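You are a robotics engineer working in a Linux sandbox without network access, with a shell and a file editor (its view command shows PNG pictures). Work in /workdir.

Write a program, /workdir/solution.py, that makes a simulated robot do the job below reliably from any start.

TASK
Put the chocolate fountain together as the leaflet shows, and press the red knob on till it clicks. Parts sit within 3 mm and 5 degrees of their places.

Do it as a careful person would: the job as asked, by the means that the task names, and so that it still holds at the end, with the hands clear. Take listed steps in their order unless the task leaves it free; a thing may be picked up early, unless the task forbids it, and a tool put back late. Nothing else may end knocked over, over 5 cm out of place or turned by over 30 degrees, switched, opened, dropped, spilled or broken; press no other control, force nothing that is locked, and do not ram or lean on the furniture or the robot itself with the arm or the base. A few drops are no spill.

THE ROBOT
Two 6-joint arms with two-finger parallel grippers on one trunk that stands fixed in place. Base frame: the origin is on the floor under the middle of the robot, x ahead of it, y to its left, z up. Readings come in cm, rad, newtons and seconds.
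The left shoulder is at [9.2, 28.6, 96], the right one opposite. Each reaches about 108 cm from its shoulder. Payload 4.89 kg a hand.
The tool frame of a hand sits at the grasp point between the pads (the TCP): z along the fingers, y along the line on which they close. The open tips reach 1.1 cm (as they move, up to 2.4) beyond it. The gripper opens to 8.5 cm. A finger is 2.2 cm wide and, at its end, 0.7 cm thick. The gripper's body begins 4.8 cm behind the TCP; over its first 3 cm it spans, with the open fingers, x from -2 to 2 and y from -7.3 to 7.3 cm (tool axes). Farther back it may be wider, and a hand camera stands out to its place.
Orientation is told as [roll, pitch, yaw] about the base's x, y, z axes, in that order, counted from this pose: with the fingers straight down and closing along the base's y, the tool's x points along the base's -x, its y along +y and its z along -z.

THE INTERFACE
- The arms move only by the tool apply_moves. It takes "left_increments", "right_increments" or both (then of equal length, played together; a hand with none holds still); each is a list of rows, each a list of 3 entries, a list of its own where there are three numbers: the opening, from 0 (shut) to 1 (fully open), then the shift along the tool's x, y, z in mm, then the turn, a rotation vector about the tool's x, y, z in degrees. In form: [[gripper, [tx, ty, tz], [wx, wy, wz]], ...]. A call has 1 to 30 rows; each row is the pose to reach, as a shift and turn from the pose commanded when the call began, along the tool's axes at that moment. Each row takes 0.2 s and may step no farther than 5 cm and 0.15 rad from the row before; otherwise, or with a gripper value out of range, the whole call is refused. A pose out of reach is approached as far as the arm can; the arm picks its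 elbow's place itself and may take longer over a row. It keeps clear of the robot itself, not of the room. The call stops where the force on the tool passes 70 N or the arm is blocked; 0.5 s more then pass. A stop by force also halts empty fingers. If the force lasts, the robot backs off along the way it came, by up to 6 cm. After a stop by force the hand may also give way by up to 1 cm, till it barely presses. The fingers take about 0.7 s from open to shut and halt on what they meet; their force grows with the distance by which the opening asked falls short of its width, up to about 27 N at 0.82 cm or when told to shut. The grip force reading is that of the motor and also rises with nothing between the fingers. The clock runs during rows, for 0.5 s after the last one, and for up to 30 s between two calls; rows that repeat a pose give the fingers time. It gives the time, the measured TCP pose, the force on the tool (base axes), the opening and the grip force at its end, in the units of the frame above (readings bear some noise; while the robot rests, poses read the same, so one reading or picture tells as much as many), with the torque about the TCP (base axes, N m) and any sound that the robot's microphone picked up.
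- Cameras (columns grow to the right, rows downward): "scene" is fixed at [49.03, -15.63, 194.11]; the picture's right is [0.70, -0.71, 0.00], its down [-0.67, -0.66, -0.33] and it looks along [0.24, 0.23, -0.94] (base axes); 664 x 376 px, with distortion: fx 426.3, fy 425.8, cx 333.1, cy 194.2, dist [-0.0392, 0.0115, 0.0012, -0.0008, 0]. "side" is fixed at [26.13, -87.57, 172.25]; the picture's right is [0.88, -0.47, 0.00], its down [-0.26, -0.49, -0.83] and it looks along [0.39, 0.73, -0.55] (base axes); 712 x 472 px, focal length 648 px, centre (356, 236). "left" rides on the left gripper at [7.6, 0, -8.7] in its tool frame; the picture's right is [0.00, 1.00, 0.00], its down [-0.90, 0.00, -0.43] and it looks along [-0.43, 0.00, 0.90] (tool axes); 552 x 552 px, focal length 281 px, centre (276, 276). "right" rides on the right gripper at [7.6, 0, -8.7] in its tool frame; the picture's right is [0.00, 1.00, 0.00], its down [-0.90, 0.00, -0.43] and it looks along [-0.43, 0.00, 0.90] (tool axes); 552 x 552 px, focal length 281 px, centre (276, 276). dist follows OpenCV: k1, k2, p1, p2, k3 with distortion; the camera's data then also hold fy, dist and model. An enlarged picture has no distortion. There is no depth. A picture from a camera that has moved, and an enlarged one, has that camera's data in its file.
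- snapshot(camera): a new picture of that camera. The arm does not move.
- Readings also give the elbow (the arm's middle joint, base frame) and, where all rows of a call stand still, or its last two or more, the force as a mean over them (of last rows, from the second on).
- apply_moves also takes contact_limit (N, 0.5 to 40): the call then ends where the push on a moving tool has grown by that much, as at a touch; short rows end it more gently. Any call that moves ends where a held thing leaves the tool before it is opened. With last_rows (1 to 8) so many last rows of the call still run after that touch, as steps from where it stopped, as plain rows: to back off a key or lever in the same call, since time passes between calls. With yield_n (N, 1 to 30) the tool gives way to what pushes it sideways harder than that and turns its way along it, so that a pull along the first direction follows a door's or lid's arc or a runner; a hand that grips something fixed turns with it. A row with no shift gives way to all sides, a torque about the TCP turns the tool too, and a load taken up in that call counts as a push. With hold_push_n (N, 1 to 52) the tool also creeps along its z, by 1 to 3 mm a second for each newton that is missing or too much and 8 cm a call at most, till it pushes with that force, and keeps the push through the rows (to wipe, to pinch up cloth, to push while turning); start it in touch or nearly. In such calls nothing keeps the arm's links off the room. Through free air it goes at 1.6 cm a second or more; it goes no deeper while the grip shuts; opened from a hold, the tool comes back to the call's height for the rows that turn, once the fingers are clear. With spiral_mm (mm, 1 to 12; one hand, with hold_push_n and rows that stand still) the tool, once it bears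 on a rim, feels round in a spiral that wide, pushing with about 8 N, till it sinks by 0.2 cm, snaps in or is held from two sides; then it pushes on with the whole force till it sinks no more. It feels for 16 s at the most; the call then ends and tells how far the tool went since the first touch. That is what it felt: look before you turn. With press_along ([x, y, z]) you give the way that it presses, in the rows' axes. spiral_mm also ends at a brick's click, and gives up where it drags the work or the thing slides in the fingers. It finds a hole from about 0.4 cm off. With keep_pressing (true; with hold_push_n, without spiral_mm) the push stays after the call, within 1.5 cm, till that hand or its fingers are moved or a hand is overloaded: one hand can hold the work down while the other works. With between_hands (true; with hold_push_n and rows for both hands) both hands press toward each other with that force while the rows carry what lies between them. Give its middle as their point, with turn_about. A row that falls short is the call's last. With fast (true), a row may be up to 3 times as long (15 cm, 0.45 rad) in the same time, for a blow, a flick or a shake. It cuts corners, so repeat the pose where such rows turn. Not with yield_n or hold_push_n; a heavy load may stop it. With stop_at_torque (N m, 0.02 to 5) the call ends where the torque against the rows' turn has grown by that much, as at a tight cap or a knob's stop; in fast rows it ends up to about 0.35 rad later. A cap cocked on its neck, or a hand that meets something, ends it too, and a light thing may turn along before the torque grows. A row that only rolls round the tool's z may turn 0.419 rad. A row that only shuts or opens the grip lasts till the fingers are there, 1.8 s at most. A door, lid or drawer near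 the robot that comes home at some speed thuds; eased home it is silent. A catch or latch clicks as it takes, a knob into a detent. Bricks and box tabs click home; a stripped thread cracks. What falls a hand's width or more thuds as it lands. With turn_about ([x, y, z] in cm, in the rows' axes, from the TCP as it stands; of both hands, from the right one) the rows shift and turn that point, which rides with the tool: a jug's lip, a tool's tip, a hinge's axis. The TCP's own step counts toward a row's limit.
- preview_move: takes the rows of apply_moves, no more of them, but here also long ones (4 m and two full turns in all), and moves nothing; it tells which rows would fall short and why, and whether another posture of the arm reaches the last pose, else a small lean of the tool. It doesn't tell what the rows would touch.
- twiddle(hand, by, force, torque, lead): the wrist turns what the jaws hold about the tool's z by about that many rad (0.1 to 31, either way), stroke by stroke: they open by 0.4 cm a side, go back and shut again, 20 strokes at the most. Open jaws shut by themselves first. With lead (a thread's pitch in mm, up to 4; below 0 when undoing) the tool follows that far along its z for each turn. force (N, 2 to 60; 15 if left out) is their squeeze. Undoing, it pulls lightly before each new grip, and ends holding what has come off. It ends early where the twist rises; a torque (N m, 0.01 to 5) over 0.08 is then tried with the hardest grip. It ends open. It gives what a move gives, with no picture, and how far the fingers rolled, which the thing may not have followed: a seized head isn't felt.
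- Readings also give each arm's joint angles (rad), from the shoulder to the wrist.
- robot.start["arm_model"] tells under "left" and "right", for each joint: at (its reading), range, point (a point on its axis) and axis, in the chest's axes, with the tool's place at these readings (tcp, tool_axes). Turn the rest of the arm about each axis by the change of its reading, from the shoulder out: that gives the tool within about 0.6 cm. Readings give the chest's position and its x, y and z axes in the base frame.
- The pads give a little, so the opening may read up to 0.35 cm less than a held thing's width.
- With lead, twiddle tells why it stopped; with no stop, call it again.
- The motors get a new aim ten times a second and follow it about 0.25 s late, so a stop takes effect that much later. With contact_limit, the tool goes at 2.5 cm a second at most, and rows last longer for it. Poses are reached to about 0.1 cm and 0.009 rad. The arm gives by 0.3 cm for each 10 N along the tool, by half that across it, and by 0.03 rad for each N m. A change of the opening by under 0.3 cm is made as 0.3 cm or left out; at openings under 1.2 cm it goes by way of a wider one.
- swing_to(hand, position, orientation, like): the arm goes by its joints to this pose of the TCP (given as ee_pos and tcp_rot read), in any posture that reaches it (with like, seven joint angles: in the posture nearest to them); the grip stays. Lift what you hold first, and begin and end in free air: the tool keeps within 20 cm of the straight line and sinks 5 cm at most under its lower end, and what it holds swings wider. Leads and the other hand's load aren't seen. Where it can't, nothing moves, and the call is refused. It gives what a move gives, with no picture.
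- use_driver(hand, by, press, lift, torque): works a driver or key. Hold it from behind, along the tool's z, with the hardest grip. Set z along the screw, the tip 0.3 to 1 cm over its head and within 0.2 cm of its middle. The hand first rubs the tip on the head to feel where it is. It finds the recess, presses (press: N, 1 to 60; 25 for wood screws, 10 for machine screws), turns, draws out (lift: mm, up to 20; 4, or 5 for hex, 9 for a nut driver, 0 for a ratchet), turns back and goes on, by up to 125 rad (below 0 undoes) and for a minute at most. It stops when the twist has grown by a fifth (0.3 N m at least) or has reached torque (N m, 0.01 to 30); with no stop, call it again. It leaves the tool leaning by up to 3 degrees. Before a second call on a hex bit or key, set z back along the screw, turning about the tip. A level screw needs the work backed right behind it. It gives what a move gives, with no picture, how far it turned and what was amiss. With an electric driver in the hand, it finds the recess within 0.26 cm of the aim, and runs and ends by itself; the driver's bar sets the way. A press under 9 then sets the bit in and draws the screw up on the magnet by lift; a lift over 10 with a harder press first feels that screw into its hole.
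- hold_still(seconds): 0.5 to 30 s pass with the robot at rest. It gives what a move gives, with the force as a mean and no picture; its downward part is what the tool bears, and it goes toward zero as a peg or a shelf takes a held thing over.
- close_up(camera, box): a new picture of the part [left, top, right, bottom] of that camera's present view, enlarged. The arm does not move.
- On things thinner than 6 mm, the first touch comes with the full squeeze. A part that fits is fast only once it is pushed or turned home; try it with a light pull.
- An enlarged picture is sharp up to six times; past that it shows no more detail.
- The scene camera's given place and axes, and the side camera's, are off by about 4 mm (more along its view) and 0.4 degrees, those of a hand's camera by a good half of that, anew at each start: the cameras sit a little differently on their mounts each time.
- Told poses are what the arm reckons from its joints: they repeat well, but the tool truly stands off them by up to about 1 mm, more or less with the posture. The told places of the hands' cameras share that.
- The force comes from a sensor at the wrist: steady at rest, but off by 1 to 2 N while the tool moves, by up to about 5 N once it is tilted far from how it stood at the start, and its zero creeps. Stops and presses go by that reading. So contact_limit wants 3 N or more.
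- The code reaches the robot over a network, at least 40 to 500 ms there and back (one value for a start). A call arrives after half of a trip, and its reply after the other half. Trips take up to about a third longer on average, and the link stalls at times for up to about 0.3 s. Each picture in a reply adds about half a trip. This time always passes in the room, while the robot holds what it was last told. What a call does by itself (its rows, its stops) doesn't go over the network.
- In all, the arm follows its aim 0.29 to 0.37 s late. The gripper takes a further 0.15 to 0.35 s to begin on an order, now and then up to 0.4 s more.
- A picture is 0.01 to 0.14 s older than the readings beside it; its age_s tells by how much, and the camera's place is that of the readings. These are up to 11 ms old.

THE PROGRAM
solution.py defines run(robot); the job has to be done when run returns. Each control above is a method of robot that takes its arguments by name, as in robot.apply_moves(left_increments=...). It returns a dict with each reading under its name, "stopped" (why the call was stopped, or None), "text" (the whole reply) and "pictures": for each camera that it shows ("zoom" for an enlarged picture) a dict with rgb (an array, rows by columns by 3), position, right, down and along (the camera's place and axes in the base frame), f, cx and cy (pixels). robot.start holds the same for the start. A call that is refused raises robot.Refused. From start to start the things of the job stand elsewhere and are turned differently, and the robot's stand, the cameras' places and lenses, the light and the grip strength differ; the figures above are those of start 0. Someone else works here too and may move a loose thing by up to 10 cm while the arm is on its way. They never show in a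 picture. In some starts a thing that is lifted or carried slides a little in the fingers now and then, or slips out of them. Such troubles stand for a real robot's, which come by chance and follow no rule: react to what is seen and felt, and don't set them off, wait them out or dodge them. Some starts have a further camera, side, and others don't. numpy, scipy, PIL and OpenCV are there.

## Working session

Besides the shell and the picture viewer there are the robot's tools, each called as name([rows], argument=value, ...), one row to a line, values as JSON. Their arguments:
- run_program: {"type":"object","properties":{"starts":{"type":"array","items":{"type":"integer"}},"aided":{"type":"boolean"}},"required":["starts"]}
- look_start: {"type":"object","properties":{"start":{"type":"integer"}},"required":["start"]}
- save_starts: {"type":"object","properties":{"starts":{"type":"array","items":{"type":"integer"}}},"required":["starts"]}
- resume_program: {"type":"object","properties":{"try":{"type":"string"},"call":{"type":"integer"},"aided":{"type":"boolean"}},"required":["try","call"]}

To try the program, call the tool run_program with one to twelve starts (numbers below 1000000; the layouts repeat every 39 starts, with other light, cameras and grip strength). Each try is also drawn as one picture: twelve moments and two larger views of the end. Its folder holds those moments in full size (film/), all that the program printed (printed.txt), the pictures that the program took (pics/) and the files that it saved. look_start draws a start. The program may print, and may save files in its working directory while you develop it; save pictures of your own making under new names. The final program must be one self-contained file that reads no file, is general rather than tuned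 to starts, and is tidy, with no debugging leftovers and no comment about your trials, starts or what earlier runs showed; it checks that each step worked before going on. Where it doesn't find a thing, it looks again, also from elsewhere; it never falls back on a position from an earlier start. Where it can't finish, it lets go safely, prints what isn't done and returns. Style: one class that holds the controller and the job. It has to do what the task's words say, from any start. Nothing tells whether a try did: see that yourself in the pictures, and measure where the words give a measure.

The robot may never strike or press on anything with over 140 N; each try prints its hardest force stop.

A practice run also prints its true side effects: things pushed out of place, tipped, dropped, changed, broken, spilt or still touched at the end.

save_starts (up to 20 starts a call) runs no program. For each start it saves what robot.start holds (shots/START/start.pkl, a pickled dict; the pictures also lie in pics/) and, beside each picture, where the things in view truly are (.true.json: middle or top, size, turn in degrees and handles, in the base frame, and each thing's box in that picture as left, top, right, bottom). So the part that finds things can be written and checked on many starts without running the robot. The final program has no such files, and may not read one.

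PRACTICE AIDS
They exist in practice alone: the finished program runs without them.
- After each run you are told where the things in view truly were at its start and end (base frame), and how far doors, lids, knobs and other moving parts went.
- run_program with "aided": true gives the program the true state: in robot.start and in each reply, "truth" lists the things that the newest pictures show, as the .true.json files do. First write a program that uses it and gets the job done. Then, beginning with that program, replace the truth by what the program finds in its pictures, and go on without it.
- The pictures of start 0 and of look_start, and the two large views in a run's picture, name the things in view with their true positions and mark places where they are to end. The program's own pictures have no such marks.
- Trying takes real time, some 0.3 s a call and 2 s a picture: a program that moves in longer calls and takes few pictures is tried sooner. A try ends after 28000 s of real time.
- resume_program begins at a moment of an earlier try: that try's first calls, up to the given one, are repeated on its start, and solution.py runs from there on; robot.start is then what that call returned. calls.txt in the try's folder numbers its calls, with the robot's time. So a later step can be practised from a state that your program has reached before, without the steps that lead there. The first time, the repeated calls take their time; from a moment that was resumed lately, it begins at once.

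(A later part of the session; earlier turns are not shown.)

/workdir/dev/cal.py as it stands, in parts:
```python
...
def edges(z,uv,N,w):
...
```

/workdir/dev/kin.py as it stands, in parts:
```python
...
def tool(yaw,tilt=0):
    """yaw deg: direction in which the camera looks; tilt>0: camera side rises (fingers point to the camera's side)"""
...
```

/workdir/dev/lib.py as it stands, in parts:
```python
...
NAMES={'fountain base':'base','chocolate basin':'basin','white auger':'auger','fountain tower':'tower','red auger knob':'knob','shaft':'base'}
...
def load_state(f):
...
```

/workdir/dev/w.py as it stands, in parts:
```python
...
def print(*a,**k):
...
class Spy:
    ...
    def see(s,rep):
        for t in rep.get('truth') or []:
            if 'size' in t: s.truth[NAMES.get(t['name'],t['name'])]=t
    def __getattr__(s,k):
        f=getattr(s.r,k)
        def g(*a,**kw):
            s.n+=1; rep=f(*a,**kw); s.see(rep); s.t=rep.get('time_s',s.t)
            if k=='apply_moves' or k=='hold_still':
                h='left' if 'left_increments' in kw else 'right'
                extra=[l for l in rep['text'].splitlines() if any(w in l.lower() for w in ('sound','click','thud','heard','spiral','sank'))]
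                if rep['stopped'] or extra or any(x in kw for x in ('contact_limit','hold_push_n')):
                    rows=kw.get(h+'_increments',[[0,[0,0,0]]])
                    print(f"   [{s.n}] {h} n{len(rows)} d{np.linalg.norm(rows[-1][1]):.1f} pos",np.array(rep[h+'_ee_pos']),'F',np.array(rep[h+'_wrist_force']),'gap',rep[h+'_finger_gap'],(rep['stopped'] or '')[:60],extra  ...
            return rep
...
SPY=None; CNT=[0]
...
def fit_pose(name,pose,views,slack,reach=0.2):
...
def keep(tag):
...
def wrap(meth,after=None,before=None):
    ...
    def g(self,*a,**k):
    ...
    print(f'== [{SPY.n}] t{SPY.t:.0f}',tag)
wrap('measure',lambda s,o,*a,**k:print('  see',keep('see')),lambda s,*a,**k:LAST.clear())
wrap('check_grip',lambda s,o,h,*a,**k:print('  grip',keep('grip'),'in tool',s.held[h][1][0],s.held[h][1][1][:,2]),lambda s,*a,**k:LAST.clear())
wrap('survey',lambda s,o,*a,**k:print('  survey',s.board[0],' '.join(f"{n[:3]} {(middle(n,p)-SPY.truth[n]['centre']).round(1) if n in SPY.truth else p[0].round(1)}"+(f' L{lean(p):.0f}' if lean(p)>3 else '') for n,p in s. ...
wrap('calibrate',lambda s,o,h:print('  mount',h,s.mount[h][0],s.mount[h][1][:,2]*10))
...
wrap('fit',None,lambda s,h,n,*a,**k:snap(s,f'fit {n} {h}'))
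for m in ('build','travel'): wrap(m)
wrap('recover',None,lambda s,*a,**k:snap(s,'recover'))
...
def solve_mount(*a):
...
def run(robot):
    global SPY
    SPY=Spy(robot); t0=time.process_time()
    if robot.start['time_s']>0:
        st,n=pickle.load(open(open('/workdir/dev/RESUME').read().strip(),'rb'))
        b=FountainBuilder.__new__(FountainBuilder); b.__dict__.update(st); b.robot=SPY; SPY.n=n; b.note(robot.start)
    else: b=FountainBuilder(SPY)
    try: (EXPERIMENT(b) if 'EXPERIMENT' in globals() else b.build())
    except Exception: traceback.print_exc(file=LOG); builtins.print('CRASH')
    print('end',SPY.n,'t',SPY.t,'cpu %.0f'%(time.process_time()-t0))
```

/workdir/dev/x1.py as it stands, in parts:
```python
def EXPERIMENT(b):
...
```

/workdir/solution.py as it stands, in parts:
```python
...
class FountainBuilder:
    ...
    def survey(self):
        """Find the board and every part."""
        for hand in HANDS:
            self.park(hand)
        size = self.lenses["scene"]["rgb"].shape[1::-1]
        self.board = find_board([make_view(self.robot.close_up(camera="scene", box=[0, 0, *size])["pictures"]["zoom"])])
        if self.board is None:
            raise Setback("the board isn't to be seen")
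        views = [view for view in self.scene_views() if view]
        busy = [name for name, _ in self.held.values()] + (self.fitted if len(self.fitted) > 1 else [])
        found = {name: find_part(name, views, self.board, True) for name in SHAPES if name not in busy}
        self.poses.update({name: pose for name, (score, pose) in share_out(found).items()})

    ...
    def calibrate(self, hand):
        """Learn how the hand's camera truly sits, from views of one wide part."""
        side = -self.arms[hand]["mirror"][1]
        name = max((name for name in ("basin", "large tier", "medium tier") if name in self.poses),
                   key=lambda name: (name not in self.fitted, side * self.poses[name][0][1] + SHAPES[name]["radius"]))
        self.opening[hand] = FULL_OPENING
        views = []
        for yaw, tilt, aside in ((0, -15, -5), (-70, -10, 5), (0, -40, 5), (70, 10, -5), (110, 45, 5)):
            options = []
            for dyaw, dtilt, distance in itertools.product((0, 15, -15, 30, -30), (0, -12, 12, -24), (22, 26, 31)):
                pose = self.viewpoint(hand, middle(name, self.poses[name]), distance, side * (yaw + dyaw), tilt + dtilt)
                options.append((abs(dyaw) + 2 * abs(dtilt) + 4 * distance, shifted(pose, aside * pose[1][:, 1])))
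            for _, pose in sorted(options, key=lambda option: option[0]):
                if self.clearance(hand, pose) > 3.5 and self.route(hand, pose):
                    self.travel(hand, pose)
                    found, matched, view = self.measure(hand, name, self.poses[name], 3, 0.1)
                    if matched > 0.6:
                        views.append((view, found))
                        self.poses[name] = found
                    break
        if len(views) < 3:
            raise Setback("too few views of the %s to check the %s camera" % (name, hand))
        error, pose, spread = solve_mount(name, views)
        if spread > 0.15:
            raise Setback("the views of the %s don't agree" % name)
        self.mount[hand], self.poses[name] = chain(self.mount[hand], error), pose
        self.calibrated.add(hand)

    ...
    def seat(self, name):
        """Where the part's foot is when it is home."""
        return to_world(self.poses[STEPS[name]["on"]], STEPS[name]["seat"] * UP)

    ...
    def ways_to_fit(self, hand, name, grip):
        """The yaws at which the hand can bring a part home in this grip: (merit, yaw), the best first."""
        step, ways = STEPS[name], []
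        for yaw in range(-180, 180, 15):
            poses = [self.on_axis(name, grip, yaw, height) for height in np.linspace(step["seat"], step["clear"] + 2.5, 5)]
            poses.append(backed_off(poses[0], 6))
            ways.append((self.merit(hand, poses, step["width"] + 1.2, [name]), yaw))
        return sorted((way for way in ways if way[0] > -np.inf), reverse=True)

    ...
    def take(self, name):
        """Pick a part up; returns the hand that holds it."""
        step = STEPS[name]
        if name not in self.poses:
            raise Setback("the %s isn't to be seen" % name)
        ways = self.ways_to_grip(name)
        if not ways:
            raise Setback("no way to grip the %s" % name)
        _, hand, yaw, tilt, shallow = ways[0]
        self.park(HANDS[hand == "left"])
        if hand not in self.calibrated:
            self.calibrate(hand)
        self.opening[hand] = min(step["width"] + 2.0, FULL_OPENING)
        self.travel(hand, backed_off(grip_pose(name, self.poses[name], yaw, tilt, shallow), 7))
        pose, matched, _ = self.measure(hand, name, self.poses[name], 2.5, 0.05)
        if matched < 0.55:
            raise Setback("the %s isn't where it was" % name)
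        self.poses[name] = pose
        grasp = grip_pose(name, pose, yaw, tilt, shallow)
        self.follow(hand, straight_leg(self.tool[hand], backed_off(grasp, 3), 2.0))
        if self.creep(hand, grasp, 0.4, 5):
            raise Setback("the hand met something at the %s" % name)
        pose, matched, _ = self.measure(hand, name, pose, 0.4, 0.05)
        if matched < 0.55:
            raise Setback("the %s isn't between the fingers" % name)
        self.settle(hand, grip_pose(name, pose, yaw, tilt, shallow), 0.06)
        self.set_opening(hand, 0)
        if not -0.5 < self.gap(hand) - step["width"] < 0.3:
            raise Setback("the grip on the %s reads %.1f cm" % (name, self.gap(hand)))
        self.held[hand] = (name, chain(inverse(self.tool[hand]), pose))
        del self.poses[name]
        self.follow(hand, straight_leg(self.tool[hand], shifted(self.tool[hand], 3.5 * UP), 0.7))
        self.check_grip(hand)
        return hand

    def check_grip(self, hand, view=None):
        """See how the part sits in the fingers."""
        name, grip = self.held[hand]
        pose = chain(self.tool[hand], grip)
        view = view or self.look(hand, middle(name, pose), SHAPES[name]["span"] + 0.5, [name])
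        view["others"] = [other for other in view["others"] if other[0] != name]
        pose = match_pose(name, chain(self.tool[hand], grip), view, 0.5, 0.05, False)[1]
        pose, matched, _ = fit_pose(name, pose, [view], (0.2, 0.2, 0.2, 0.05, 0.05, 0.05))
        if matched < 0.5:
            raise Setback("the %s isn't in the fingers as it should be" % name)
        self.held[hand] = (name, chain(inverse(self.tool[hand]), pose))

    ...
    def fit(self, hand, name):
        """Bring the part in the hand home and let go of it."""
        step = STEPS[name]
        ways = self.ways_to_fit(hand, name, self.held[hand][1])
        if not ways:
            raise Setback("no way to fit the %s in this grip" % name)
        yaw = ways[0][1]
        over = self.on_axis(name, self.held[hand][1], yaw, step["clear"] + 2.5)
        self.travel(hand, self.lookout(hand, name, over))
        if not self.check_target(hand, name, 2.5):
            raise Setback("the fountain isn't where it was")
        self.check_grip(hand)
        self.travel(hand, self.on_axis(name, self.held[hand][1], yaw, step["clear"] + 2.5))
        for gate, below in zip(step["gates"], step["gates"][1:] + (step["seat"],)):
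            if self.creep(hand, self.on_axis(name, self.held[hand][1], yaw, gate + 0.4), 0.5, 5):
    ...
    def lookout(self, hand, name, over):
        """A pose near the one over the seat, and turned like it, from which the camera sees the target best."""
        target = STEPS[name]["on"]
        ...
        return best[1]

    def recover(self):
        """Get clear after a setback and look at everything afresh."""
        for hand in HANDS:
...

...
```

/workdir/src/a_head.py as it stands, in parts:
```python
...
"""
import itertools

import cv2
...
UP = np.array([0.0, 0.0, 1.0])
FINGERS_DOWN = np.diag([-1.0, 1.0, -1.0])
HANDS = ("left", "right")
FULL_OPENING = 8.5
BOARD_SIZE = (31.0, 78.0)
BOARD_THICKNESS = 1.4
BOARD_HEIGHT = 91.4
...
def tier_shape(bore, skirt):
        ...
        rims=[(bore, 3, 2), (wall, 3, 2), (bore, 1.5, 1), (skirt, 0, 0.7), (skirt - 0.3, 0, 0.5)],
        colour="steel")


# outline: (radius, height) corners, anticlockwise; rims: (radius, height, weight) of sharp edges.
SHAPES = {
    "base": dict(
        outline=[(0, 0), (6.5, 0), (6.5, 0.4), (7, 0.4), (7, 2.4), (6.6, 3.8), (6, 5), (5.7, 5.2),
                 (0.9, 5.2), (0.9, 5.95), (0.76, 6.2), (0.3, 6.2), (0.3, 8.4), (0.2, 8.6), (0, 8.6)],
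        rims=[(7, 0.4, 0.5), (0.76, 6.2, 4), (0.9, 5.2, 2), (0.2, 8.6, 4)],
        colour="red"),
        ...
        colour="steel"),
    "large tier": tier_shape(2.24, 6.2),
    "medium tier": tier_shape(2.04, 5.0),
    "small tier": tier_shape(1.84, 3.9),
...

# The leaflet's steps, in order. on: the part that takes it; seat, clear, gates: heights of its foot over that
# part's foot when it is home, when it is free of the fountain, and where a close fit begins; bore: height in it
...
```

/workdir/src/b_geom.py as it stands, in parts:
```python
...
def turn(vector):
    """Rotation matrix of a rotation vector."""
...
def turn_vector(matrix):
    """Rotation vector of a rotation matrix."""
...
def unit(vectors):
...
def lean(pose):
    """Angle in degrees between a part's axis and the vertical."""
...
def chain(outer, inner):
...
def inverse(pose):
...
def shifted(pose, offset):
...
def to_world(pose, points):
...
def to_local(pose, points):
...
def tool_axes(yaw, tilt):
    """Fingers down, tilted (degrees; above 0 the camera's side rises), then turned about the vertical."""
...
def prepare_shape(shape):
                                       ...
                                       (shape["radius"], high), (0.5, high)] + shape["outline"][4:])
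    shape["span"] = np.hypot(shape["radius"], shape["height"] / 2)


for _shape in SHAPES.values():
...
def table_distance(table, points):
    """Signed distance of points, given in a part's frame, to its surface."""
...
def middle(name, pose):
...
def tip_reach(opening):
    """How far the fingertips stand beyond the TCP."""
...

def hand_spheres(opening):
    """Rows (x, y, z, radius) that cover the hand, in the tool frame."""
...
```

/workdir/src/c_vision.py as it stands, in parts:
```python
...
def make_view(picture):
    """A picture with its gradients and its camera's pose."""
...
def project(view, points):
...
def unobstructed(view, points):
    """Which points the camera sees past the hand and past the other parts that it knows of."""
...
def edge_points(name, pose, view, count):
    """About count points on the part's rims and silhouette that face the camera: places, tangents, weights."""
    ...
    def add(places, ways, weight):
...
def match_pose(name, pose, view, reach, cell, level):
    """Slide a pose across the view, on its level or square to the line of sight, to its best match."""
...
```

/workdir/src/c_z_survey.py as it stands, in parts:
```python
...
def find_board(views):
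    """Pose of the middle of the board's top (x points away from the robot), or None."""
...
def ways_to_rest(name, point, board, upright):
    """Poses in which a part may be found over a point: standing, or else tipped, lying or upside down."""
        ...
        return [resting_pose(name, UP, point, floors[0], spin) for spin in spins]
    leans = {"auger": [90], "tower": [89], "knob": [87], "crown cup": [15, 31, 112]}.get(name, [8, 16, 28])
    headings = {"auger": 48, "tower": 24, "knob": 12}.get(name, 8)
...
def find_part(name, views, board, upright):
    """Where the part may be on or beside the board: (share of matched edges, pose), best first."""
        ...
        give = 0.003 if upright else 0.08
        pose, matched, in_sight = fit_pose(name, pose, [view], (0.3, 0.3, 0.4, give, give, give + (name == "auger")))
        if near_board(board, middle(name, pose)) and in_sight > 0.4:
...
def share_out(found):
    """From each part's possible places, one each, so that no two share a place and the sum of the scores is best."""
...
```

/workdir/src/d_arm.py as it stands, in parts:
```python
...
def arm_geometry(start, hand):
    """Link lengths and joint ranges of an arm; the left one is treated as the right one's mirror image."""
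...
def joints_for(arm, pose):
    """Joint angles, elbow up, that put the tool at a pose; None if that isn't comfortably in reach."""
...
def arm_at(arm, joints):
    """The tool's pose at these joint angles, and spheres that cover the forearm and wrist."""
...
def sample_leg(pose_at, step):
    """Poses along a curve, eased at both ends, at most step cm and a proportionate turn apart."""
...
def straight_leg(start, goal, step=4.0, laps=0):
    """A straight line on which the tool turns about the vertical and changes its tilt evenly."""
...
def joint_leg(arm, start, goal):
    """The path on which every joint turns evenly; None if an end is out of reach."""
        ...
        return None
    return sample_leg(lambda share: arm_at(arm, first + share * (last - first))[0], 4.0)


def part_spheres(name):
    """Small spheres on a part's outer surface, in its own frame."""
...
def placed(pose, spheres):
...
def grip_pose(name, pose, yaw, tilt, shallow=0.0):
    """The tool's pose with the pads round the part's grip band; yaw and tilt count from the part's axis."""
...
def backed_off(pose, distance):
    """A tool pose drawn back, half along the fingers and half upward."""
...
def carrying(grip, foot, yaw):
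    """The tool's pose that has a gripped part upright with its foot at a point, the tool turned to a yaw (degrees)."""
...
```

```bash
cd /workdir && python3 - <<'EOF'
s=open('src/a_head.py').read()
a=s.index("# The leaflet's steps")
s=s[:a]+'''# The leaflet's steps, in order. on: the part that takes it. seat, gates, clear: heights of its foot over that
# part's foot when it is home, where a close fit begins, and when it is free of the fountain. bore: height in it
# of the edge that enters first. band, floor, width: where it is gripped. tilts: of the tool, the best first.
STEPS = {
    "basin": dict(on="base", seat=5.2, gates=(6.2,), clear=8.6, bore=0, band=1.5, floor=0.6, width=5.68,
                  tilts=(0, -12, 12, -24, 24, -34, 34)),
    "auger": dict(on="base", seat=6.2, gates=(8.6,), clear=8.6, bore=0, band=13.6, floor=12.25, width=1.26,
                  tilts=(-45, -38, -52, -30)),
    "tower": dict(on="basin", seat=0.4, gates=(13.1, 2.55), clear=16.6, bore=0, band=11.5, floor=10.2, width=3.6,
                  tilts=(-45, -52, -38, -60)),
    "large tier": dict(on="tower", seat=2.8, gates=(5.8,), clear=16.2, bore=1.4, band=2.5, floor=1.85, width=5.12,
                       tilts=(60, 55, 66)),
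    "medium tier": dict(on="tower", seat=5.8, gates=(8.6,), clear=16.2, bore=1.4, band=2.5, floor=1.85, width=4.72,
                        tilts=(55, 60, 48, 66)),
    "small tier": dict(on="tower", seat=8.6, gates=(11.6,), clear=16.2, bore=1.4, band=2.5, floor=1.85, width=4.32,
                       tilts=(50, 56, 42, 62)),
    "crown cup": dict(on="tower", seat=12.2, gates=(13.0,), clear=16.2, bore=0, band=2.0, floor=0.45, width=5.6,
                      tilts=(42, 50, 32, 58, 20)),
    "knob": dict(on="auger", seat=14.8, gates=(15.6,), clear=15.6, bore=0, band=1.5, floor=0.3, width=2.0,
                 tilts=(0, -15, 15, -30, 30, -45, 45)),
}
PAD = 1.1
SIDE_TILTS = (-45, -52, -60, 45, 52, 60, -70, 70, -82, 82)


'''
s=s.replace("import itertools\n","import functools\nimport itertools\n")
open('src/a_head.py','w').write(s)

s=open('src/b_geom.py').read()
s=s.replace("def hand_spheres(opening):","@functools.lru_cache(maxsize=None)\ndef hand_spheres(opening):")
open('src/b_geom.py','w').write(s)

s=open('src/d_arm.py').read()
s=s.replace("def part_spheres(name):","@functools.lru_cache(maxsize=None)\ndef part_spheres(name):")
s=s.replace("return sample_leg(lambda share: arm_at","return sample_leg(lambda share: arm_at")
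open('src/d_arm.py','w').write(s)

s=open('src/c_vision.py').read()
s=s.rstrip('\n')+'''


def locate(name, trials, view, reach, give, level=True):
    """Of some trial poses, the one that best fits the view when slid within reach and turned by about give.

    Returns the pose and the share of its edges that are matched.
    """
    slid = sorted((match_pose(name, pose, view, reach, 0.06 + 0.01 * reach, level) for pose in trials),
                  key=lambda item: -item[0])
    slack = (0.2, 0.2, 0.2, give, give, give + 0.3 * (name == "auger"))
    best = (trials[0], 0.0)
    for _, pose in slid[:2 + len(trials) // 6][:8]:
        if give > 0.05:
            pose = fit_pose(name, pose, [view], slack, 0.45)[0]
        pose, matched, in_sight = fit_pose(name, pose, [view], slack)
        if matched > best[1] and in_sight > 0.12:
            best = (pose, matched)
        if matched > 0.85:
            break
    return best


def spun(name, pose):
    """The pose, and for the auger also its turns about its own axis."""
    spins = np.arange(12) * np.pi / 6 if name == "auger" else [0.0]
    return [(pose[0], pose[1] @ turn(spin * UP)) for spin in spins]


'''
open('src/c_vision.py','w').write(s)
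s=open('src/c_z_survey.py').read()
s=s.replace("(0.3, 0.3, 0.4, give","(0.3, 0.3, 0.1, give")
open('src/c_z_survey.py','w').write(s)
EOF
cat > src/e_class.py <<'EOF'
class Setback(Exception):
    """A step didn't work and has to be tried afresh."""


class FountainBuilder:
    """Drives both arms through the leaflet's steps."""

    def __init__(self, robot):
        self.robot = robot
        self.reading = {}
        self.tool = {}
        self.clicked = False
        self.note(robot.start)
        self.arms = {hand: arm_geometry(robot.start, hand) for hand in HANDS}
        self.lenses = {camera: make_view(picture) for camera, picture in robot.start["pictures"].items()}
        self.mount = {hand: chain(inverse(self.tool[hand]), self.lenses[hand]["pose"]) for hand in HANDS}
        self.calibrated = set()
        self.opening = {hand: FULL_OPENING for hand in HANDS}
        self.held = {}
        self.board = None
        self.poses = {}
        self.fitted = ["base"]
        self.doubts = {name: 0 for name in SHAPES}

    # ------------------------------------------------------------ moving

    def note(self, reply):
        """Keep the newest readings."""
        self.reading.update(reply)
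        for hand in HANDS:
            if hand + "_ee_pos" in reply:
                self.tool[hand] = (np.array(reply[hand + "_ee_pos"], float),
                                   Rotation.from_euler("xyz", reply[hand + "_tcp_rot"]).as_matrix() @ FINGERS_DOWN)
        return reply

    def gap(self, hand):
        return self.reading[hand + "_finger_gap"]

    def push(self, hand):
        """The upward force on the tool."""
        return self.reading[hand + "_wrist_force"][2]

    def load(self, hand):
        """The pose of the part in the hand."""
        return chain(self.tool[hand], self.held[hand][1])

    def follow(self, hand, path, **options):
        """Move the tool through the poses of a path; returns why it was stopped, or None."""
        for first in range(0, len(path), 30):
            here = self.tool[hand]
            rows = [[self.opening[hand] / FULL_OPENING, (10 * to_local(here, position)).tolist(),
                     np.degrees(turn_vector(here[1].T @ axes)).tolist()] for position, axes in path[first:first + 30]]
            reply = self.note(self.robot.apply_moves(**{hand + "_increments": rows}, **options))
            if hand in self.held:
                name = self.held[hand][0]
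                if name == "knob" and any(word in str(reply.get("heard")) for word in ("snap", "click")):
                    self.clicked = np.linalg.norm(self.load(hand)[0] - self.seat(name)) < 1
                if "left the tool" in str(reply["stopped"]) or self.gap(hand) < 0.6 * STEPS[name]["width"]:
                    raise Setback("the %s slipped out of the fingers" % name)
            if reply["stopped"]:
                return reply["stopped"]
        return None

    def set_opening(self, hand, opening):
        self.opening[hand] = float(np.clip(opening, 0, FULL_OPENING))
        self.follow(hand, [self.tool[hand]] * 2)

    def glide(self, hand, goal, step=2.0):
        """Go straight to a nearby pose."""
        stop = self.follow(hand, straight_leg(self.tool[hand], goal, step))
        if stop:
            raise Setback("the %s hand was stopped: %s" % (hand, stop))

    def creep(self, hand, goal, step, limit):
        """Feel the way straight to a nearby pose in steps of a given length; returns whether it met something."""
        here = self.tool[hand]
        change = turn_vector(goal[1] @ here[1].T)
        count = int(max(np.linalg.norm(goal[0] - here[0]) / step, np.linalg.norm(change) / 0.05)) + 1
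        path = [(here[0] + share * (goal[0] - here[0]), turn(share * change) @ here[1])
                for share in np.arange(1, count + 1) / count]
        return bool(self.follow(hand, path, contact_limit=limit))

    def settle(self, hand, goal, tolerance, point=np.zeros(3)):
        """Correct the tool's pose till a point that rides with it is within tolerance of its goal.

        The arm ignores very small moves, so each correction is made as a short hop.
        """
        for _ in range(3):
            error = to_world(goal, point) - to_world(self.tool[hand], point)
            if (np.linalg.norm(error * (1, 1, 0.3)) < tolerance
                    and np.linalg.norm(turn_vector(goal[1] @ self.tool[hand][1].T)) < 0.012):
                return
            self.follow(hand, [shifted(goal, rise * UP) for rise in (0.6, 0.6, 0.3, 0)])

    # ------------------------------------------------------------ finding a way

    def room(self, spheres, skip=()):
        """Least distances from spheres to the worktop, and to the parts and what stands behind the board."""
        centres, radii = spheres[:, :3], spheres[:, 3]
        if self.board is None:
            return np.full(2, np.min(centres[:, 2] - radii) - BOARD_HEIGHT - 18)
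        local = to_local(self.board, centres)
        beyond = np.column_stack([np.abs(local[:, :2]) - np.array(BOARD_SIZE) / 2, local[:, 2]])
        board = np.linalg.norm(np.maximum(beyond, 0), axis=1) + np.minimum(beyond.max(1), 0)
        behind = BOARD_SIZE[0] / 2 + 1 - local[:, 0]
        backdrop = np.maximum.reduce([behind, 0.89 * behind + 0.45 * (local[:, 2] - 3), local[:, 2] - 26.5])
        nearest = min(np.min(backdrop - radii), 6)
        for name, pose in self.poses.items():
            near = np.linalg.norm(centres - middle(name, pose), axis=1) - radii < SHAPES[name]["span"] + nearest
            if name not in skip and near.any():
                distance = table_distance(SHAPES[name]["hull"], to_local(pose, centres[near]))
                nearest = min(nearest, np.min(distance - radii[near]))
        return np.array([np.min(np.minimum(board, local[:, 2] + BOARD_THICKNESS) - radii), nearest])

    def clearances(self, hand, pose, opening=None, skip=(), loaded=True):
        """Room (see room) around the arm, the hand and its load at a tool pose; minus infinity if out of reach."""
        joints = joints_for(self.arms[hand], pose)
        if joints is None:
            return np.full(2, -np.inf)
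        opening = max(self.gap(hand), self.opening[hand]) if opening is None else opening
        spheres = [arm_at(self.arms[hand], joints)[1] + (0, 0, 0, 0.5), placed(pose, hand_spheres(round(opening, 1)))]
        if loaded and hand in self.held:
            name, grip = self.held[hand]
            spheres.append(placed(chain(pose, grip), part_spheres(name)))
        spheres = np.vstack(spheres)
        to_other_arm = np.min(spheres[:, 1] * -self.arms[hand]["mirror"][1] - spheres[:, 3]) + 42
        return np.minimum(self.room(spheres, skip), to_other_arm)

    def clearance(self, hand, pose):
        return self.clearances(hand, pose).min()

    def passable(self, hand, path, margin, start):
        """Whether the arm can follow a path from start without a jump of its joints and with room around it."""
        joints = [joints_for(self.arms[hand], pose) for pose in path]
        if any(angles is None for angles in joints):
            return False
        first = joints_for(self.arms[hand], start)
        if np.abs(np.diff(joints if first is None else [first] + joints, axis=0)).max() > 0.6:
            return False
        halfway = [((a[0] + b[0]) / 2, turn(turn_vector(b[1] @ a[1].T) / 2) @ a[1]) for a, b in zip([start] + path, path)]
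        return all(self.clearance(hand, pose) >= margin for pose in path + halfway)

    def link(self, hand, start, goal, margin):
        """A free path in one leg, or None."""
        for laps in (0, 1, -1, None):
            path = joint_leg(self.arms[hand], start, goal) if laps is None else straight_leg(start, goal, laps=laps)
            if path and self.passable(hand, path, margin, start):
                return path
        return None

    def raised(self, hand, pose, height, away):
        """A pose at least a height over the board, farther from the fountain, and drawn in as the arm needs."""
        arm = self.arms[hand]
        offset = UP * max(BOARD_HEIGHT + height - pose[0][2], 0.1)
        if "base" in self.poses:
            offset = offset + away * unit((pose[0] - self.poses["base"][0]) * (1, 1, 0))
        inward = unit((arm["root"] * arm["mirror"] - pose[0]) * (1, 1, 0))
        options = [shifted(pose, offset + pull * inward) for pull in (0, 4, 8, 12, 18, 25)]
        return next((option for option in options if joints_for(arm, option) is not None), options[0])

    def route(self, hand, goal):
        """A free path to a pose: direct, else over the top, else by way of a place in front of the shoulder."""
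        start = self.tool[hand]
        ends = [max(self.clearance(hand, pose), -0.5) - 0.2 for pose in (start, goal)]
        near = np.linalg.norm(goal[0] - start[0]) < 12
        for margin in (2.0, 1.0, 0.4):
            path = self.link(hand, start, goal, min(margin, *ends) if near else 2.0)
            if path:
                return path
            for detour, away, height in itertools.product((0, 1), (0, 7), (16, 22, 28, 34, 40, 46)):
                over = [self.raised(hand, pose, height, away) for pose in (start, goal)]
                stops = [start, over[0]] + [self.rest_pose(hand, 20)] * detour + [over[1], goal]
                margins = [min(margin, ends[0])] + [max(margin, 1.5)] * (1 + detour) + [min(margin, ends[1])]
                if min(self.clearance(hand, pose) for pose in over) < margins[1]:
                    continue
                path = []
                for a, b, least in zip(stops, stops[1:], margins):
                    leg = self.link(hand, a, b, least)
                    if leg is None:
                        break
                    path += leg + [b]
                else:
                    return path
        return None

    def travel(self, hand, goal):
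        """Go to a pose through free air."""
        path = self.route(hand, goal)
        if path is None:
            raise Setback("no free way for the %s hand" % hand)
        stop = self.follow(hand, path + [goal])
        if stop:
            raise Setback("the %s hand was stopped on its way: %s" % (hand, stop))
        if np.linalg.norm(goal[0] - self.tool[hand][0]) > 0.5:
            self.glide(hand, goal)

    def rest_pose(self, hand, sideways=56):
        return np.array([38, -sideways * self.arms[hand]["mirror"][1], BOARD_HEIGHT + 36]), tool_axes(0, 0)

    def park(self, hand):
        if np.linalg.norm(self.tool[hand][0] - self.rest_pose(hand)[0]) > 2:
            self.travel(hand, self.rest_pose(hand))

    def viewpoint(self, hand, point, distance, yaw, tilt):
        """The tool's pose from which its camera looks straight at a point."""
        axes = tool_axes(yaw, tilt)
        position, camera = self.mount[hand]
        return point - axes @ (position + distance * camera[:, 2]), axes

    def go_and_face(self, hand, point, yaw, tilt, distance, aside=0):
        """Take the camera as near as may be to a viewpoint; returns whether a free one was found."""
        options = []
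        for more_yaw, more_tilt, back in itertools.product((0, 15, -15, 30, -30), (0, -12, 12, -24), (0, 4, 9)):
            pose = self.viewpoint(hand, point, distance + back, yaw + more_yaw, tilt + more_tilt)
            options.append((abs(more_yaw) + 2 * abs(more_tilt) + 4 * back, shifted(pose, aside * pose[1][:, 1])))
        free = (pose for _, pose in sorted(options, key=lambda option: option[0]) if self.clearance(hand, pose) > 3.5)
        pose = next((pose for pose in itertools.islice(free, 4) if self.route(hand, pose)), None)
        if pose is not None:
            self.travel(hand, pose)
        return pose is not None

    # ------------------------------------------------------------ looking

    def lens(self, camera):
        return dict(self.lenses[camera], pose=chain(self.tool[camera], self.mount[camera])) \
            if camera in HANDS else self.lenses[camera]

    def look(self, camera, point, radius, skip=()):
        """An enlarged view of a ball round a point, knowing what may be in the way."""
        lens = self.lens(camera)
        size = np.array(lens["rgb"].shape[1::-1])
        offset = to_local(lens["pose"], point)
        half = max(lens["f"] * radius * np.linalg.norm(offset) / max(offset[2], 1) ** 2, size.min() / 12)
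        half = np.minimum(half * size / size.min(), size / 2)
        pixel = np.clip(project(lens, point), half, size - half)
        box = [int(round(value)) for value in (*(pixel - half), *(pixel + half))]
        view = make_view(self.robot.close_up(camera=camera, box=box)["pictures"]["zoom"])
        view["pose"] = lens["pose"]
        view["spheres"] = np.vstack([placed(self.tool[hand], hand_spheres(round(self.gap(hand), 1))) for hand in HANDS])
        carried = [(name, self.load(hand)) for hand, (name, _) in self.held.items()]
        view["others"] = [(name, pose) for name, pose in list(self.poses.items()) + carried if name not in skip]
        return view

    def look_at(self, hand, name, pose, reach):
        return self.look(hand, middle(name, pose), SHAPES[name]["span"] + reach, [name])

EOF
cat > src/f_job.py <<'EOF'
    def views_from_hands(self, centre, skip):
        """Views of the worktop round a point, from the cameras of the hands that are empty."""
        views, empty = [], [hand for hand in HANDS if hand not in self.held]
        for hand in empty:
            side = -self.arms[hand]["mirror"][1]
            self.opening[hand] = FULL_OPENING
            for along in (32, 11) + (-11, -32) * (len(empty) == 1):
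                point = centre + np.array([-3, side * along, 0])
                if self.go_and_face(hand, point, 0, 0, 46):
                    views.append(self.look(hand, point, 24, skip))
            self.park(hand)
        return views

    def survey(self):
        """Find the board, the fountain and the loose parts: with the fixed camera, else with those of the hands."""
        for hand in HANDS:
            self.park(hand)
        ahead = np.array([70, 0, BOARD_HEIGHT])
        if self.board is None:
            self.board = (find_board([self.look("scene", ahead, 200)])
                          or find_board(self.views_from_hands(ahead, SHAPES)))
        if self.board is None:
            raise Setback("the board isn't to be seen")
        standing = self.fitted if len(self.fitted) > 1 else []
        loose = [name for name in SHAPES if name not in standing + [name for name, _ in self.held.values()]]
        views = [self.look("scene", to_world(self.board, np.array([-2, y, 0])), 23, loose) for y in (-28, 0, 28)]
        if standing:
            self.follow_fountain(views)
        found = self.search(loose, views)
        if any(name not in found or self.doubts[name] > 1 for name in loose):
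            found.update(self.search(loose, self.views_from_hands(self.board[0], loose)))
        for name in loose:
            self.poses.pop(name, None)
        self.poses.update(found)

    def search(self, names, views):
        """Poses of those of the loose parts that the views show."""
        found = {name: find_part(name, views, self.board, True) for name in names}
        likely = share_out(found)
        for name in names:
            usual = 0.36 if name in ("auger", "tower") else 0.5
            if name != "base" and (self.doubts[name] or likely.get(name, (0,))[0] < usual):
                found[name] = sorted(found[name] + find_part(name, views, self.board, False), key=lambda item: -item[0])
        return {name: pose for name, (_, pose) in share_out(found).items()}

    def follow_fountain(self, views):
        """Find the basin on the fountain, in case that has been moved."""
        pose, fountain = self.poses["basin"], {name: self.poses[name] for name in self.fitted}
        view = min(views, key=lambda view: np.abs(project(view, pose[0]) / view["rgb"].shape[1::-1] - 0.5).max())
        view["others"] = [item for item in fountain.items() if item[0] != "basin"]
        score, found = match_pose("basin", pose, view, 12, 0.15, True)
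        if score > 0.15 and np.linalg.norm(found[0] - pose[0]) > 1.2:
            self.shift_fountain(found[0] - pose[0])
        for view in views:
            view["others"] = [(name, self.poses[name]) for name in self.fitted]

    def shift_fountain(self, offset):
        for name in self.fitted:
            self.poses[name] = shifted(self.poses[name], offset)

    def calibrate(self, hand):
        """Learn how the hand's camera truly sits, from five views of one wide part."""
        side = -self.arms[hand]["mirror"][1]
        name = max((name for name in ("basin", "large tier", "medium tier", "base") if name in self.poses),
                   key=lambda name: (name not in self.fitted, side * self.poses[name][0][1] + SHAPES[name]["radius"]))
        self.opening[hand] = FULL_OPENING
        surveyed = pose = self.poses[name]
        sightings = []
        for yaw, tilt, aside in ((0, -5, -5), (-70, -10, 5), (0, -27, 5), (70, 10, -5), (110, 45, 5)):
            if self.go_and_face(hand, middle(name, pose), side * yaw, tilt, 22, aside):
                view = self.look_at(hand, name, pose, 3)
                trials = [shifted(pose, rise * UP) for rise in np.linspace(-0.9, 0.9, 7)]
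                found, matched = locate(name, trials, view, 3, 0.1)
                if matched < 0.65 and (not sightings or lean(pose) > 3):
                    found, matched = self.any_way(name, pose, view, 3)
                if matched > 0.65:
                    sightings.append((view, found))
                    pose = self.poses[name] = found
                elif not sightings:
                    break
        if len(sightings) < 3:
            self.doubts[name] += 1
            raise Setback("the %s isn't where it was" % name)
        error, pose, spread = solve_mount(name, sightings)
        if spread > 0.15:
            raise Setback("the views of the %s don't agree" % name)
        offset = (pose[0] - surveyed[0]) * (1, 1, 0)
        if not self.calibrated and np.linalg.norm(offset) < 1.8:
            self.board = shifted(self.board, offset)
            self.lenses["scene"]["pose"] = shifted(self.lenses["scene"]["pose"], offset)
            self.poses = {other: shifted(place, offset) for other, place in self.poses.items()}
        self.mount[hand], self.poses[name] = chain(self.mount[hand], error), pose
        self.calibrated.add(hand)

    def any_way(self, name, pose, view, reach):
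        """Fit a part that rests near a pose, in whatever way it stands or lies."""
        trials = [trial for upright in (True, False) for trial in ways_to_rest(name, middle(name, pose), self.board, upright)]
        return locate(name, trials, view, reach, 0.12)

    def examine(self, hand, name, reach):
        """Look closely at a loose part; returns whether it rests as it was thought to."""
        pose = self.poses[name]
        view = self.look_at(hand, name, pose, reach)
        found, matched = locate(name, spun(name, pose) if reach > 1 else [pose], view, reach,
                                0.04 if lean(pose) < 3 else 0.1)
        if matched < SHAPES[name]["usual"] and reach > 1:
            found, matched = max((found, matched), self.any_way(name, pose, view, reach), key=lambda item: item[1])
        if matched < SHAPES[name]["least"]:
            self.doubts[name] += 1
            raise Setback("the %s isn't where it was" % name)
        self.poses[name] = found
        return (np.linalg.norm(middle(name, found) - middle(name, pose)) < 1.2
                and found[1][:, 2] @ pose[1][:, 2] > np.cos(np.radians(6)))

    def check_grip(self, hand):
        """See how the part sits in the fingers; it may have slid or swung between the pads."""
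        name, pose = self.held[hand][0], self.load(hand)
        view = self.look_at(hand, name, pose, 0.7)
        best = locate(name, [pose], view, 0.5, 0.05, level=False)
        if best[1] < SHAPES[name]["usual"]:
            pads = to_world(self.tool[hand], (tip_reach(self.gap(hand)) - PAD) * UP)
            swings = [turn(angle * self.tool[hand][1][:, 1]) for angle in np.radians(np.arange(-42, 43, 3.5))]
            trials = [shifted((pads + axes @ (pose[0] - pads), axes @ pose[1]), -fall * UP)
                      for axes, fall in itertools.product(swings, (0, 0.8))]
            best = max(best, locate(name, trials, view, 1.0, 0.06, level=False), key=lambda item: item[1])
        if best[1] < SHAPES[name]["least"]:
            raise Setback("the %s isn't in the fingers as it should be" % name)
        self.held[hand] = (name, chain(inverse(self.tool[hand]), best[0]))

    def check_target(self, hand, name):
        """See where the part stands that is to take this one, and move the fountain's model with it."""
        target = STEPS[name]["on"]
        pose = self.poses[target]
        found, matched = locate(target, [pose], self.look_at(hand, target, pose, 2.0), 2.0, 0.003)
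        if matched < SHAPES[target]["least"]:
            raise Setback("the fountain isn't where it was")
        self.shift_fountain(found[0] - pose[0])
        return np.linalg.norm(found[0] - pose[0]) < 1.0

    def check_seated(self, hand, name):
        """Look for a part that was let go over the fountain, and count it as fitted if it is home."""
        step = STEPS[name]
        trials = [(self.on_axis(name, height), np.eye(3)) for height in (step["seat"],) + step["gates"]]
        trials = spun(name, trials[0]) + trials[1:] + ([self.poses[name]] if name in self.poses else [])
        view = self.look_at(hand, name, trials[0], 1.5)
        pose, matched = max((locate(name, some, view, 0.5, 0.04) for some in (trials[-1:], trials[:-1])),
                            key=lambda item: item[1])
        if matched < SHAPES[name]["least"]:
            return False
        self.poses[name] = pose
        if np.linalg.norm(pose[0] - self.seat(name)) < 0.35 and lean(pose) < 4 and (name != "knob" or self.clicked):
            self.fitted.append(name)
        return True

    # ------------------------------------------------------------ planning

    def on_axis(self, name, height):
        """A point on the fountain's axis, at a height as the part's step counts it."""
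        return self.poses[STEPS[name]["on"]][0] + height * UP

    def seat(self, name):
        """Where the part's foot is when it is home."""
        return self.on_axis(name, STEPS[name]["seat"])

    def merit(self, hand, poses, opening, skip):
        """How good a row of tool poses is, by room and by the joints' distance from their limits."""
        room, ease, limits = 2.5, 0.5, self.arms[hand]["limits"]
        for pose in poses:
            floor, nearest = self.clearances(hand, pose, opening, skip, loaded=False)
            if floor < 0.1 or nearest < 0.2:
                return -np.inf
            joints = joints_for(self.arms[hand], pose)
            room, ease = min(room, nearest), min(ease, *(joints - limits[:, 0]), *(limits[:, 1] - joints))
        return room + 4 * ease

    def ways_to_fit(self, hand, name, grip):
        """The yaws at which the hand can bring a part home in this grip: (merit, yaw), the best first."""
        step, ways = STEPS[name], []
        for yaw in range(-180, 180, 15):
            poses = [carrying(grip, self.on_axis(name, height), yaw)
                     for height in np.linspace(step["seat"], step["clear"] + 2.5, 5)]
            roll = (joints_for(self.arms[hand], poses[0]) if joints_for(self.arms[hand], poses[0]) is not None else [0])[-1]
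            merit = self.merit(hand, poses + [backed_off(poses[0], 6)], step["width"] + 1.2, [name])
            ways.append((merit - 0.1 * abs(roll), yaw))
        return sorted((way for way in ways if way[0] > -np.inf), reverse=True)

    def ways_to_grip(self, name):
        """The grips in which a part can be taken and brought home: (merit, hand, yaw, tilt, shallow), best first."""
        step, pose, ways = STEPS[name], self.poses[name], []
        opening = min(step["width"] + 2.0, FULL_OPENING)
        tilts = step["tilts"] if lean(pose) < 45 else SIDE_TILTS
        for hand, (rank, tilt) in itertools.product(HANDS, enumerate(tilts)):
            fits = self.ways_to_fit(hand, name, chain(inverse(grip_pose(name, pose, 0, tilt)), pose))
            for yaw in range(-180, 180, 15 if lean(pose) < 45 else 10) if fits else ():
                for shallow in (0.0, 0.25, 0.5, 0.75)[:1 if lean(pose) < 3 else 4]:
                    grasp = grip_pose(name, pose, yaw, tilt, shallow)
                    poses = [grasp, backed_off(grasp, 3), backed_off(grasp, 7), shifted(grasp, 3.5 * UP)]
                    merit = min(self.merit(hand, poses, opening, [name]), self.merit(hand, poses[:1], step["width"], [name]))
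                    if merit > -np.inf and self.clearances(hand, grasp, opening)[1] > -0.1:
                        merit += fits[0][0] - 0.3 * rank - 2 * shallow + 0.5 * (hand in self.calibrated)
                        ways.append((merit - 4 * abs(grasp[1][2, 1]), hand, yaw, tilt, shallow))
                        break
        return sorted(ways, reverse=True)

    def lookout(self, hand, name, over):
        """A pose near the one over the seat, and turned like it, from which the camera sees the target best."""
        target, best = STEPS[name]["on"], (-np.inf, over)
        for x, y in itertools.product((0, -4, 4, -8, 8, -12, 12), repeat=2):
            pose = shifted(over, np.array([x, y, 0]))
            if self.clearance(hand, pose) > 1.8:
                view = dict(self.lenses[hand], pose=chain(pose, self.mount[hand]),
                            spheres=placed(pose, hand_spheres(round(self.gap(hand), 1))),
                            others=[(part, self.poses[part]) for part in self.fitted if part != target]
                            + [(name, chain(pose, self.held[hand][1]))])
                points, _, weights = edge_points(target, self.poses[target], view, 100)
                merit = weights[unobstructed(view, points)].sum() / weights.sum() - 0.015 * np.hypot(x, y)
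                best = max(best, (merit, pose), key=lambda item: item[0])
        return best[1]

    # ------------------------------------------------------------ taking and fitting

    def take(self, name):
        """Pick a part up; returns the hand that holds it."""
        step = STEPS[name]
        for _ in range(4):
            if name not in self.poses or "base" not in self.poses:
                raise Setback("the %s isn't to be seen" % (name if "base" in self.poses else "base"))
            ways = self.ways_to_grip(name)
            if not ways:
                self.doubts[name] += 1
                raise Setback("there is no way to grip the %s" % name)
            _, hand, *grip = ways[0]
            self.park(HANDS[hand == "left"])
            if hand not in self.calibrated:
                self.calibrate(hand)
                continue
            self.opening[hand] = min(step["width"] + 2.0, FULL_OPENING)
            self.travel(hand, backed_off(grip_pose(name, self.poses[name], *grip), 7))
            if self.examine(hand, name, 2.5):
                break
        else:
            raise Setback("the %s doesn't keep still" % name)
        if self.creep(hand, grip_pose(name, self.poses[name], *grip), 0.5, 5):
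            raise Setback("the hand met something at the %s" % name)
        self.examine(hand, name, 0.6)
        self.settle(hand, grip_pose(name, self.poses[name], *grip), 0.08)
        self.set_opening(hand, 0)
        if not -0.5 < self.gap(hand) - step["width"] < 0.3:
            raise Setback("the grip on the %s reads %.1f cm" % (name, self.gap(hand)))
        self.held[hand] = (name, chain(inverse(self.tool[hand]), self.poses.pop(name)))
        self.glide(hand, shifted(self.tool[hand], 3.5 * UP), 0.8)
        self.draw_off(hand)
        return hand

    def draw_off(self, hand):
        """If the part in the hand is threaded on the fountain, lift it clear."""
        name = self.held[hand][0]
        offset = self.on_axis(name, STEPS[name]["clear"] + 2.5) - self.load(hand)[0]
        if offset[2] > 0.5 and np.linalg.norm(offset[:2]) < 2.5:
            self.creep(hand, shifted(self.tool[hand], offset[2] * UP), 0.5, 10)

    def aim(self, hand, yaw, height):
        """The tool's pose with the part in it upright on the fountain's axis."""
        name, grip = self.held[hand]
        return carrying(grip, self.on_axis(name, height), yaw)

    def lower(self, hand, height, step, limit):
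        """Let the part straight down till its foot is at a height; returns whether it met something."""
        fall = (self.load(hand)[0] - self.on_axis(self.held[hand][0], height))[2]
        return fall > 0.05 and self.creep(hand, shifted(self.tool[hand], -fall * UP), step, limit)

    def enter(self, hand, yaw, gate):
        """Line the part up just over a close fit and ease it in."""
        name = self.held[hand][0]
        step = STEPS[name]
        inside = max(gate - 0.55, step["seat"] + 0.2)
        for attempt in range(4):
            self.check_grip(hand)
            self.settle(hand, self.aim(hand, yaw, gate + 0.4), 0.035, to_world(self.held[hand][1], step["bore"] * UP))
            if not self.lower(hand, inside, 0.1, 5):
                return
            if attempt:
                self.follow(hand, [self.tool[hand]] * 3, hold_push_n=8, spiral_mm=2 + attempt,
                            press_along=(self.tool[hand][1].T @ -UP).tolist())
                self.check_grip(hand)
                if (self.load(hand)[0] - self.on_axis(name, inside))[2] < 0.1:
                    return
            self.glide(hand, self.aim(hand, yaw, gate + 0.4), 0.5)
        raise Setback("the %s catches on an edge" % name)

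    def fit(self, hand, name):
        """Bring the part in the hand home and let go of it."""
        step = STEPS[name]
        for _ in range(3):
            ways = self.ways_to_fit(hand, name, self.held[hand][1])
            if not ways:
                raise Setback("there is no way to fit the %s in this grip" % name)
            yaw = ways[0][1]
            self.travel(hand, self.lookout(hand, name, self.aim(hand, yaw, step["clear"] + 2.5)))
            self.check_grip(hand)
            if self.check_target(hand, name):
                break
        self.travel(hand, self.aim(hand, yaw, step["clear"] + 2.5))
        for gate in step["gates"]:
            if self.creep(hand, self.aim(hand, yaw, gate + 0.45), 0.5, 5):
                raise Setback("the %s met something on its way down" % name)
            self.enter(hand, yaw, gate)
        if not self.lower(hand, step["seat"] + 0.35, 0.3, 5):
            self.lower(hand, step["seat"] - 0.35, 0.08, 4)
        if name == "knob":
            self.press(hand)
        self.check_grip(hand)
        if np.linalg.norm(self.load(hand)[0] - self.seat(name)) > 0.4:
            raise Setback("the %s didn't go all the way down" % name)
        self.let_go(hand)
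        if not self.check_seated(hand, name) or name not in self.fitted:
            raise Setback("the %s doesn't sit in its place" % name)

    def press(self, hand):
        """Push down, a little harder each time, till the knob clicks; then take the push off again."""
        rest, sunk = self.push(hand), 0
        while not self.clicked and self.push(hand) < 32 and sunk < 10:
            self.follow(hand, [shifted(self.tool[hand], -fall * UP) for fall in (0.1, 0.2, 0.2)])
            sunk += 1
        while self.push(hand) > rest + 1 and sunk > 0:
            self.follow(hand, [shifted(self.tool[hand], 0.2 * UP)] * 2)
            sunk -= 1

    def let_go(self, hand):
        """Open the fingers a little and draw the hand back."""
        if hand in self.held:
            self.poses[self.held[hand][0]] = self.load(hand)
            del self.held[hand]
        self.set_opening(hand, self.gap(hand) + 1.3)
        self.glide(hand, backed_off(self.tool[hand], 6), 1.5)

    # ------------------------------------------------------------ the job

    def recover(self):
        """Get clear after a setback and look at everything afresh."""
        self.note(self.robot.hold_still(seconds=1.5))
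        for hand in HANDS:
            name = self.held.get(hand, (None,))[0]
            if name and self.gap(hand) < 0.6 * STEPS[name]["width"]:
                over_fountain = np.linalg.norm((self.load(hand)[0] - self.seat(name))[:2]) < 2.5
                del self.held[hand]
                self.doubts[name] = 1
                self.set_opening(hand, STEPS[name]["width"] + 1.3)
                self.glide(hand, backed_off(self.tool[hand], 6), 1.5)
                if over_fountain:
                    self.check_seated(hand, name)
            elif name:
                self.draw_off(hand)
            elif self.clearance(hand, self.tool[hand]) < 1.5:
                self.let_go(hand)
        self.survey()

    def build(self):
        if self.board is None:
            self.survey()
        for name in STEPS:
            for attempt in range(4):
                if name in self.fitted:
                    break
                try:
                    if attempt:
                        self.recover()
                    if name not in self.fitted:
                        hand = next((hand for hand, load in self.held.items() if load[0] == name), None) or self.take(name)
                        self.fit(hand, name)
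                except Setback:
                    pass
            if name not in self.fitted:
                return
        for hand in HANDS:
            self.park(hand)
EOF
python3 - <<'EOF'
s=open('/workdir/src/b_geom.py').read()
s=s.replace('''    shape["span"] = np.hypot(shape["radius"], shape["height"] / 2)
''','''    shape["span"] = np.hypot(shape["radius"], shape["height"] / 2)
    shape["least"] = shape["usual"] - 0.17
''')
open('/workdir/src/b_geom.py','w').write(s)
s=open('/workdir/src/a_head.py').read()
s=s.replace('''        colour="steel")


# outline''','''        colour="steel", usual=0.75)


# outline''')
parts=s.split('SHAPES = {')
body=parts[1]
for key,u in (('"base"',0.68),('"basin"',0.78),('"auger"',0.66),('"tower"',0.6),('"crown cup"',0.8),('"knob"',0.8)):
    i=body.index(key+': dict('); j=body.index('colour=',i); k=body.index(')',j)
    body=body[:k]+', usual=%s'%u+body[k:]
s=parts[0]+'SHAPES = {'+body
s=s.replace("of sharp edges.\n","of sharp edges;\n# usual: the share of its edges that a close view matches when the pose is right.\n")
open('/workdir/src/a_head.py','w').write(s)

s=open('/workdir/dev/w.py').read()
a=s.index("wrap('measure'"); b=s.index("wrap('survey'")
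s=s[:a]+'''_loc=locate
def locate(name,trials,view,reach,give,level=True):
    LAST.clear(); o=_loc(name,trials,view,reach,give,level); who=sys._getframe(1).f_code.co_name
    who='seated' if who=='<genexpr>' else who
    print(f'  {who}({len(trials)})',keep(who)); return o
wrap('check_grip',lambda s,o,h,*a,**k:print('      in tool',s.held[h][1][0],s.held[h][1][1][:,2]))
wrap('settle',lambda s,o,h,g,t,p=np.zeros(3):print(f'  settle {SPY.n-s._n}',to_world(g,p)-to_world(s.tool[h],p),1000*turn_vector(g[1]@s.tool[h][1].T)),lambda s,*a,**k:setattr(s,'_n',SPY.n))
'''+s[b:]
s=s.replace("for m in ('build','travel'): wrap(m)","for m in ('build','travel','follow','examine','enter','check_target','glide'): wrap(m)")
s=s.replace("""            if 'size' in t: s.truth[NAMES.get(t['name'],t['name'])]=t
""","""            if 'size' in t:
                n=NAMES.get(t['name'],t['name']); o=s.truth.get(n); s.truth[n]=t
                if o and s.b and n not in [x[0] for x in s.b.held.values()] and (np.linalg.norm(np.subtract(o['centre'],t['centre']))>.45 or abs(o['tilt']-t['tilt'])>8):
                    print(f'** [{s.n}] truth moved',n,o['centre'],o['tilt'],'->',t['centre'],t['tilt'])
""")
s=s.replace("    try: (EXPERIMENT","    SPY.b=b\n    try: (EXPERIMENT")
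s=s.replace("('sound','click','thud','heard','spiral','sank')","('heard','spiral','sank','felt')")
s=s.replace("print('end',SPY.n,","print('end',b.fitted,b.clicked,SPY.n,")
open('/workdir/dev/w.py','w').write(s)
EOF
cat > dev/x2.py <<'EOF'
# tolerance experiment on one start: try each gate with deliberate offsets, then the spiral; press on each seat
if os.getcwd().endswith('start12'):
    _enter=FountainBuilder.enter
    def enter(self,hand,yaw,gate):
        name=self.held[hand][0]; step=STEPS[name]; inside=max(gate-.55,step['seat']+.2)
        for off in (.1,.2,.3):
            self.check_grip(hand)
            self.settle(hand,shifted(self.aim(hand,yaw,gate+.4),np.array([off*.7,off*.7,0])),.035,to_world(self.held[hand][1],step['bore']*UP))
            r=self.lower(hand,inside,.1,5)
            print('XX',name,gate,off,'stopped' if r else 'passed',self.load(hand)[0]-self.on_axis(name,gate),self.reading[hand+'_wrist_force'])
            if r and off>.15:
                self.follow(hand,[self.tool[hand]]*3,hold_push_n=8,spiral_mm=4,press_along=(self.tool[hand][1].T@-UP).tolist())
                print('XX text',[l for l in self.reading['text'].splitlines() if not l.startswith(('left','right','chest'))])
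                self.check_grip(hand); print('XX spiral',self.load(hand)[0]-self.on_axis(name,gate),self.reading[hand+'_wrist_force'])
                self.glide(hand,shifted(self.tool[hand],UP*(self.on_axis(name,gate+.7)-self.load(hand)[0])[2]),.4)
                break
            self.glide(hand,shifted(self.tool[hand],UP*(self.on_axis(name,gate+.45)-self.load(hand)[0])[2]),.4)
        _enter(self,hand,yaw,gate)
    FountainBuilder.enter=enter
if os.getcwd().endswith('start13'):
    _lg=FountainBuilder.let_go
    def let_go(self,hand):
        if hand in self.held and self.held[hand][0]!='knob':
            z=self.tool[hand][0][2]; self.press(hand); self.check_grip(hand); print('XX pressed',self.held[hand][0],self.tool[hand][0][2]-z,self.load(hand)[0]-self.seat(self.held[hand][0]))
        _lg(self,hand)
    FountainBuilder.let_go=let_go
EOF
dev/mk.sh w.py x2.py; cat > /tmp/a.py <<'EOF'
exec(open('/workdir/dev/lib.py').read())
b=load_state('runs/013_start15/state_152.pkl'); h='right'; n='medium tier'; b.doubts={}
t=time.time(); ways=b.ways_to_fit(h,n,b.held[h][1]); print(time.time()-t)
over=b.aim(h,ways[0][1],18.8); g=b.lookout(h,n,over); print(time.time()-t)
print(len(b.route(h,g)),time.time()-t)
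b=load_state('runs/013_start15/state_227.pkl')
t=time.time(); print(b.ways_to_grip('knob')[:3],time.time()-t)
EOF
python3 /tmp/a.py
```

```text
0.14630126953125
0.42308831214904785
20 0.9184389114379883
[(np.float64(7.970108975032047), 'left', 75, -15, 0.0), (np.float64(7.970108975032047), 'left', -105, -15, 0.0), (np.float64(7.970016870183175), 'left', 90, -15, 0.0)] 3.7955305576324463
```

```bash
cd /workdir && cat > dev/sum.sh <<'EOF'
#!/bin/bash
# summary of the logs of a run number
for d in /workdir/runs/$1_start*; do echo "#### $(basename $d)"; grep -E '^(!!|\*\*|end|XX|Trace|[A-Za-z]*Error|.*Refused)|recover' $d/log.txt | cut -c1-${2:-170}; done
EOF
chmod +x dev/sum.sh
```

```text
(no output)
```

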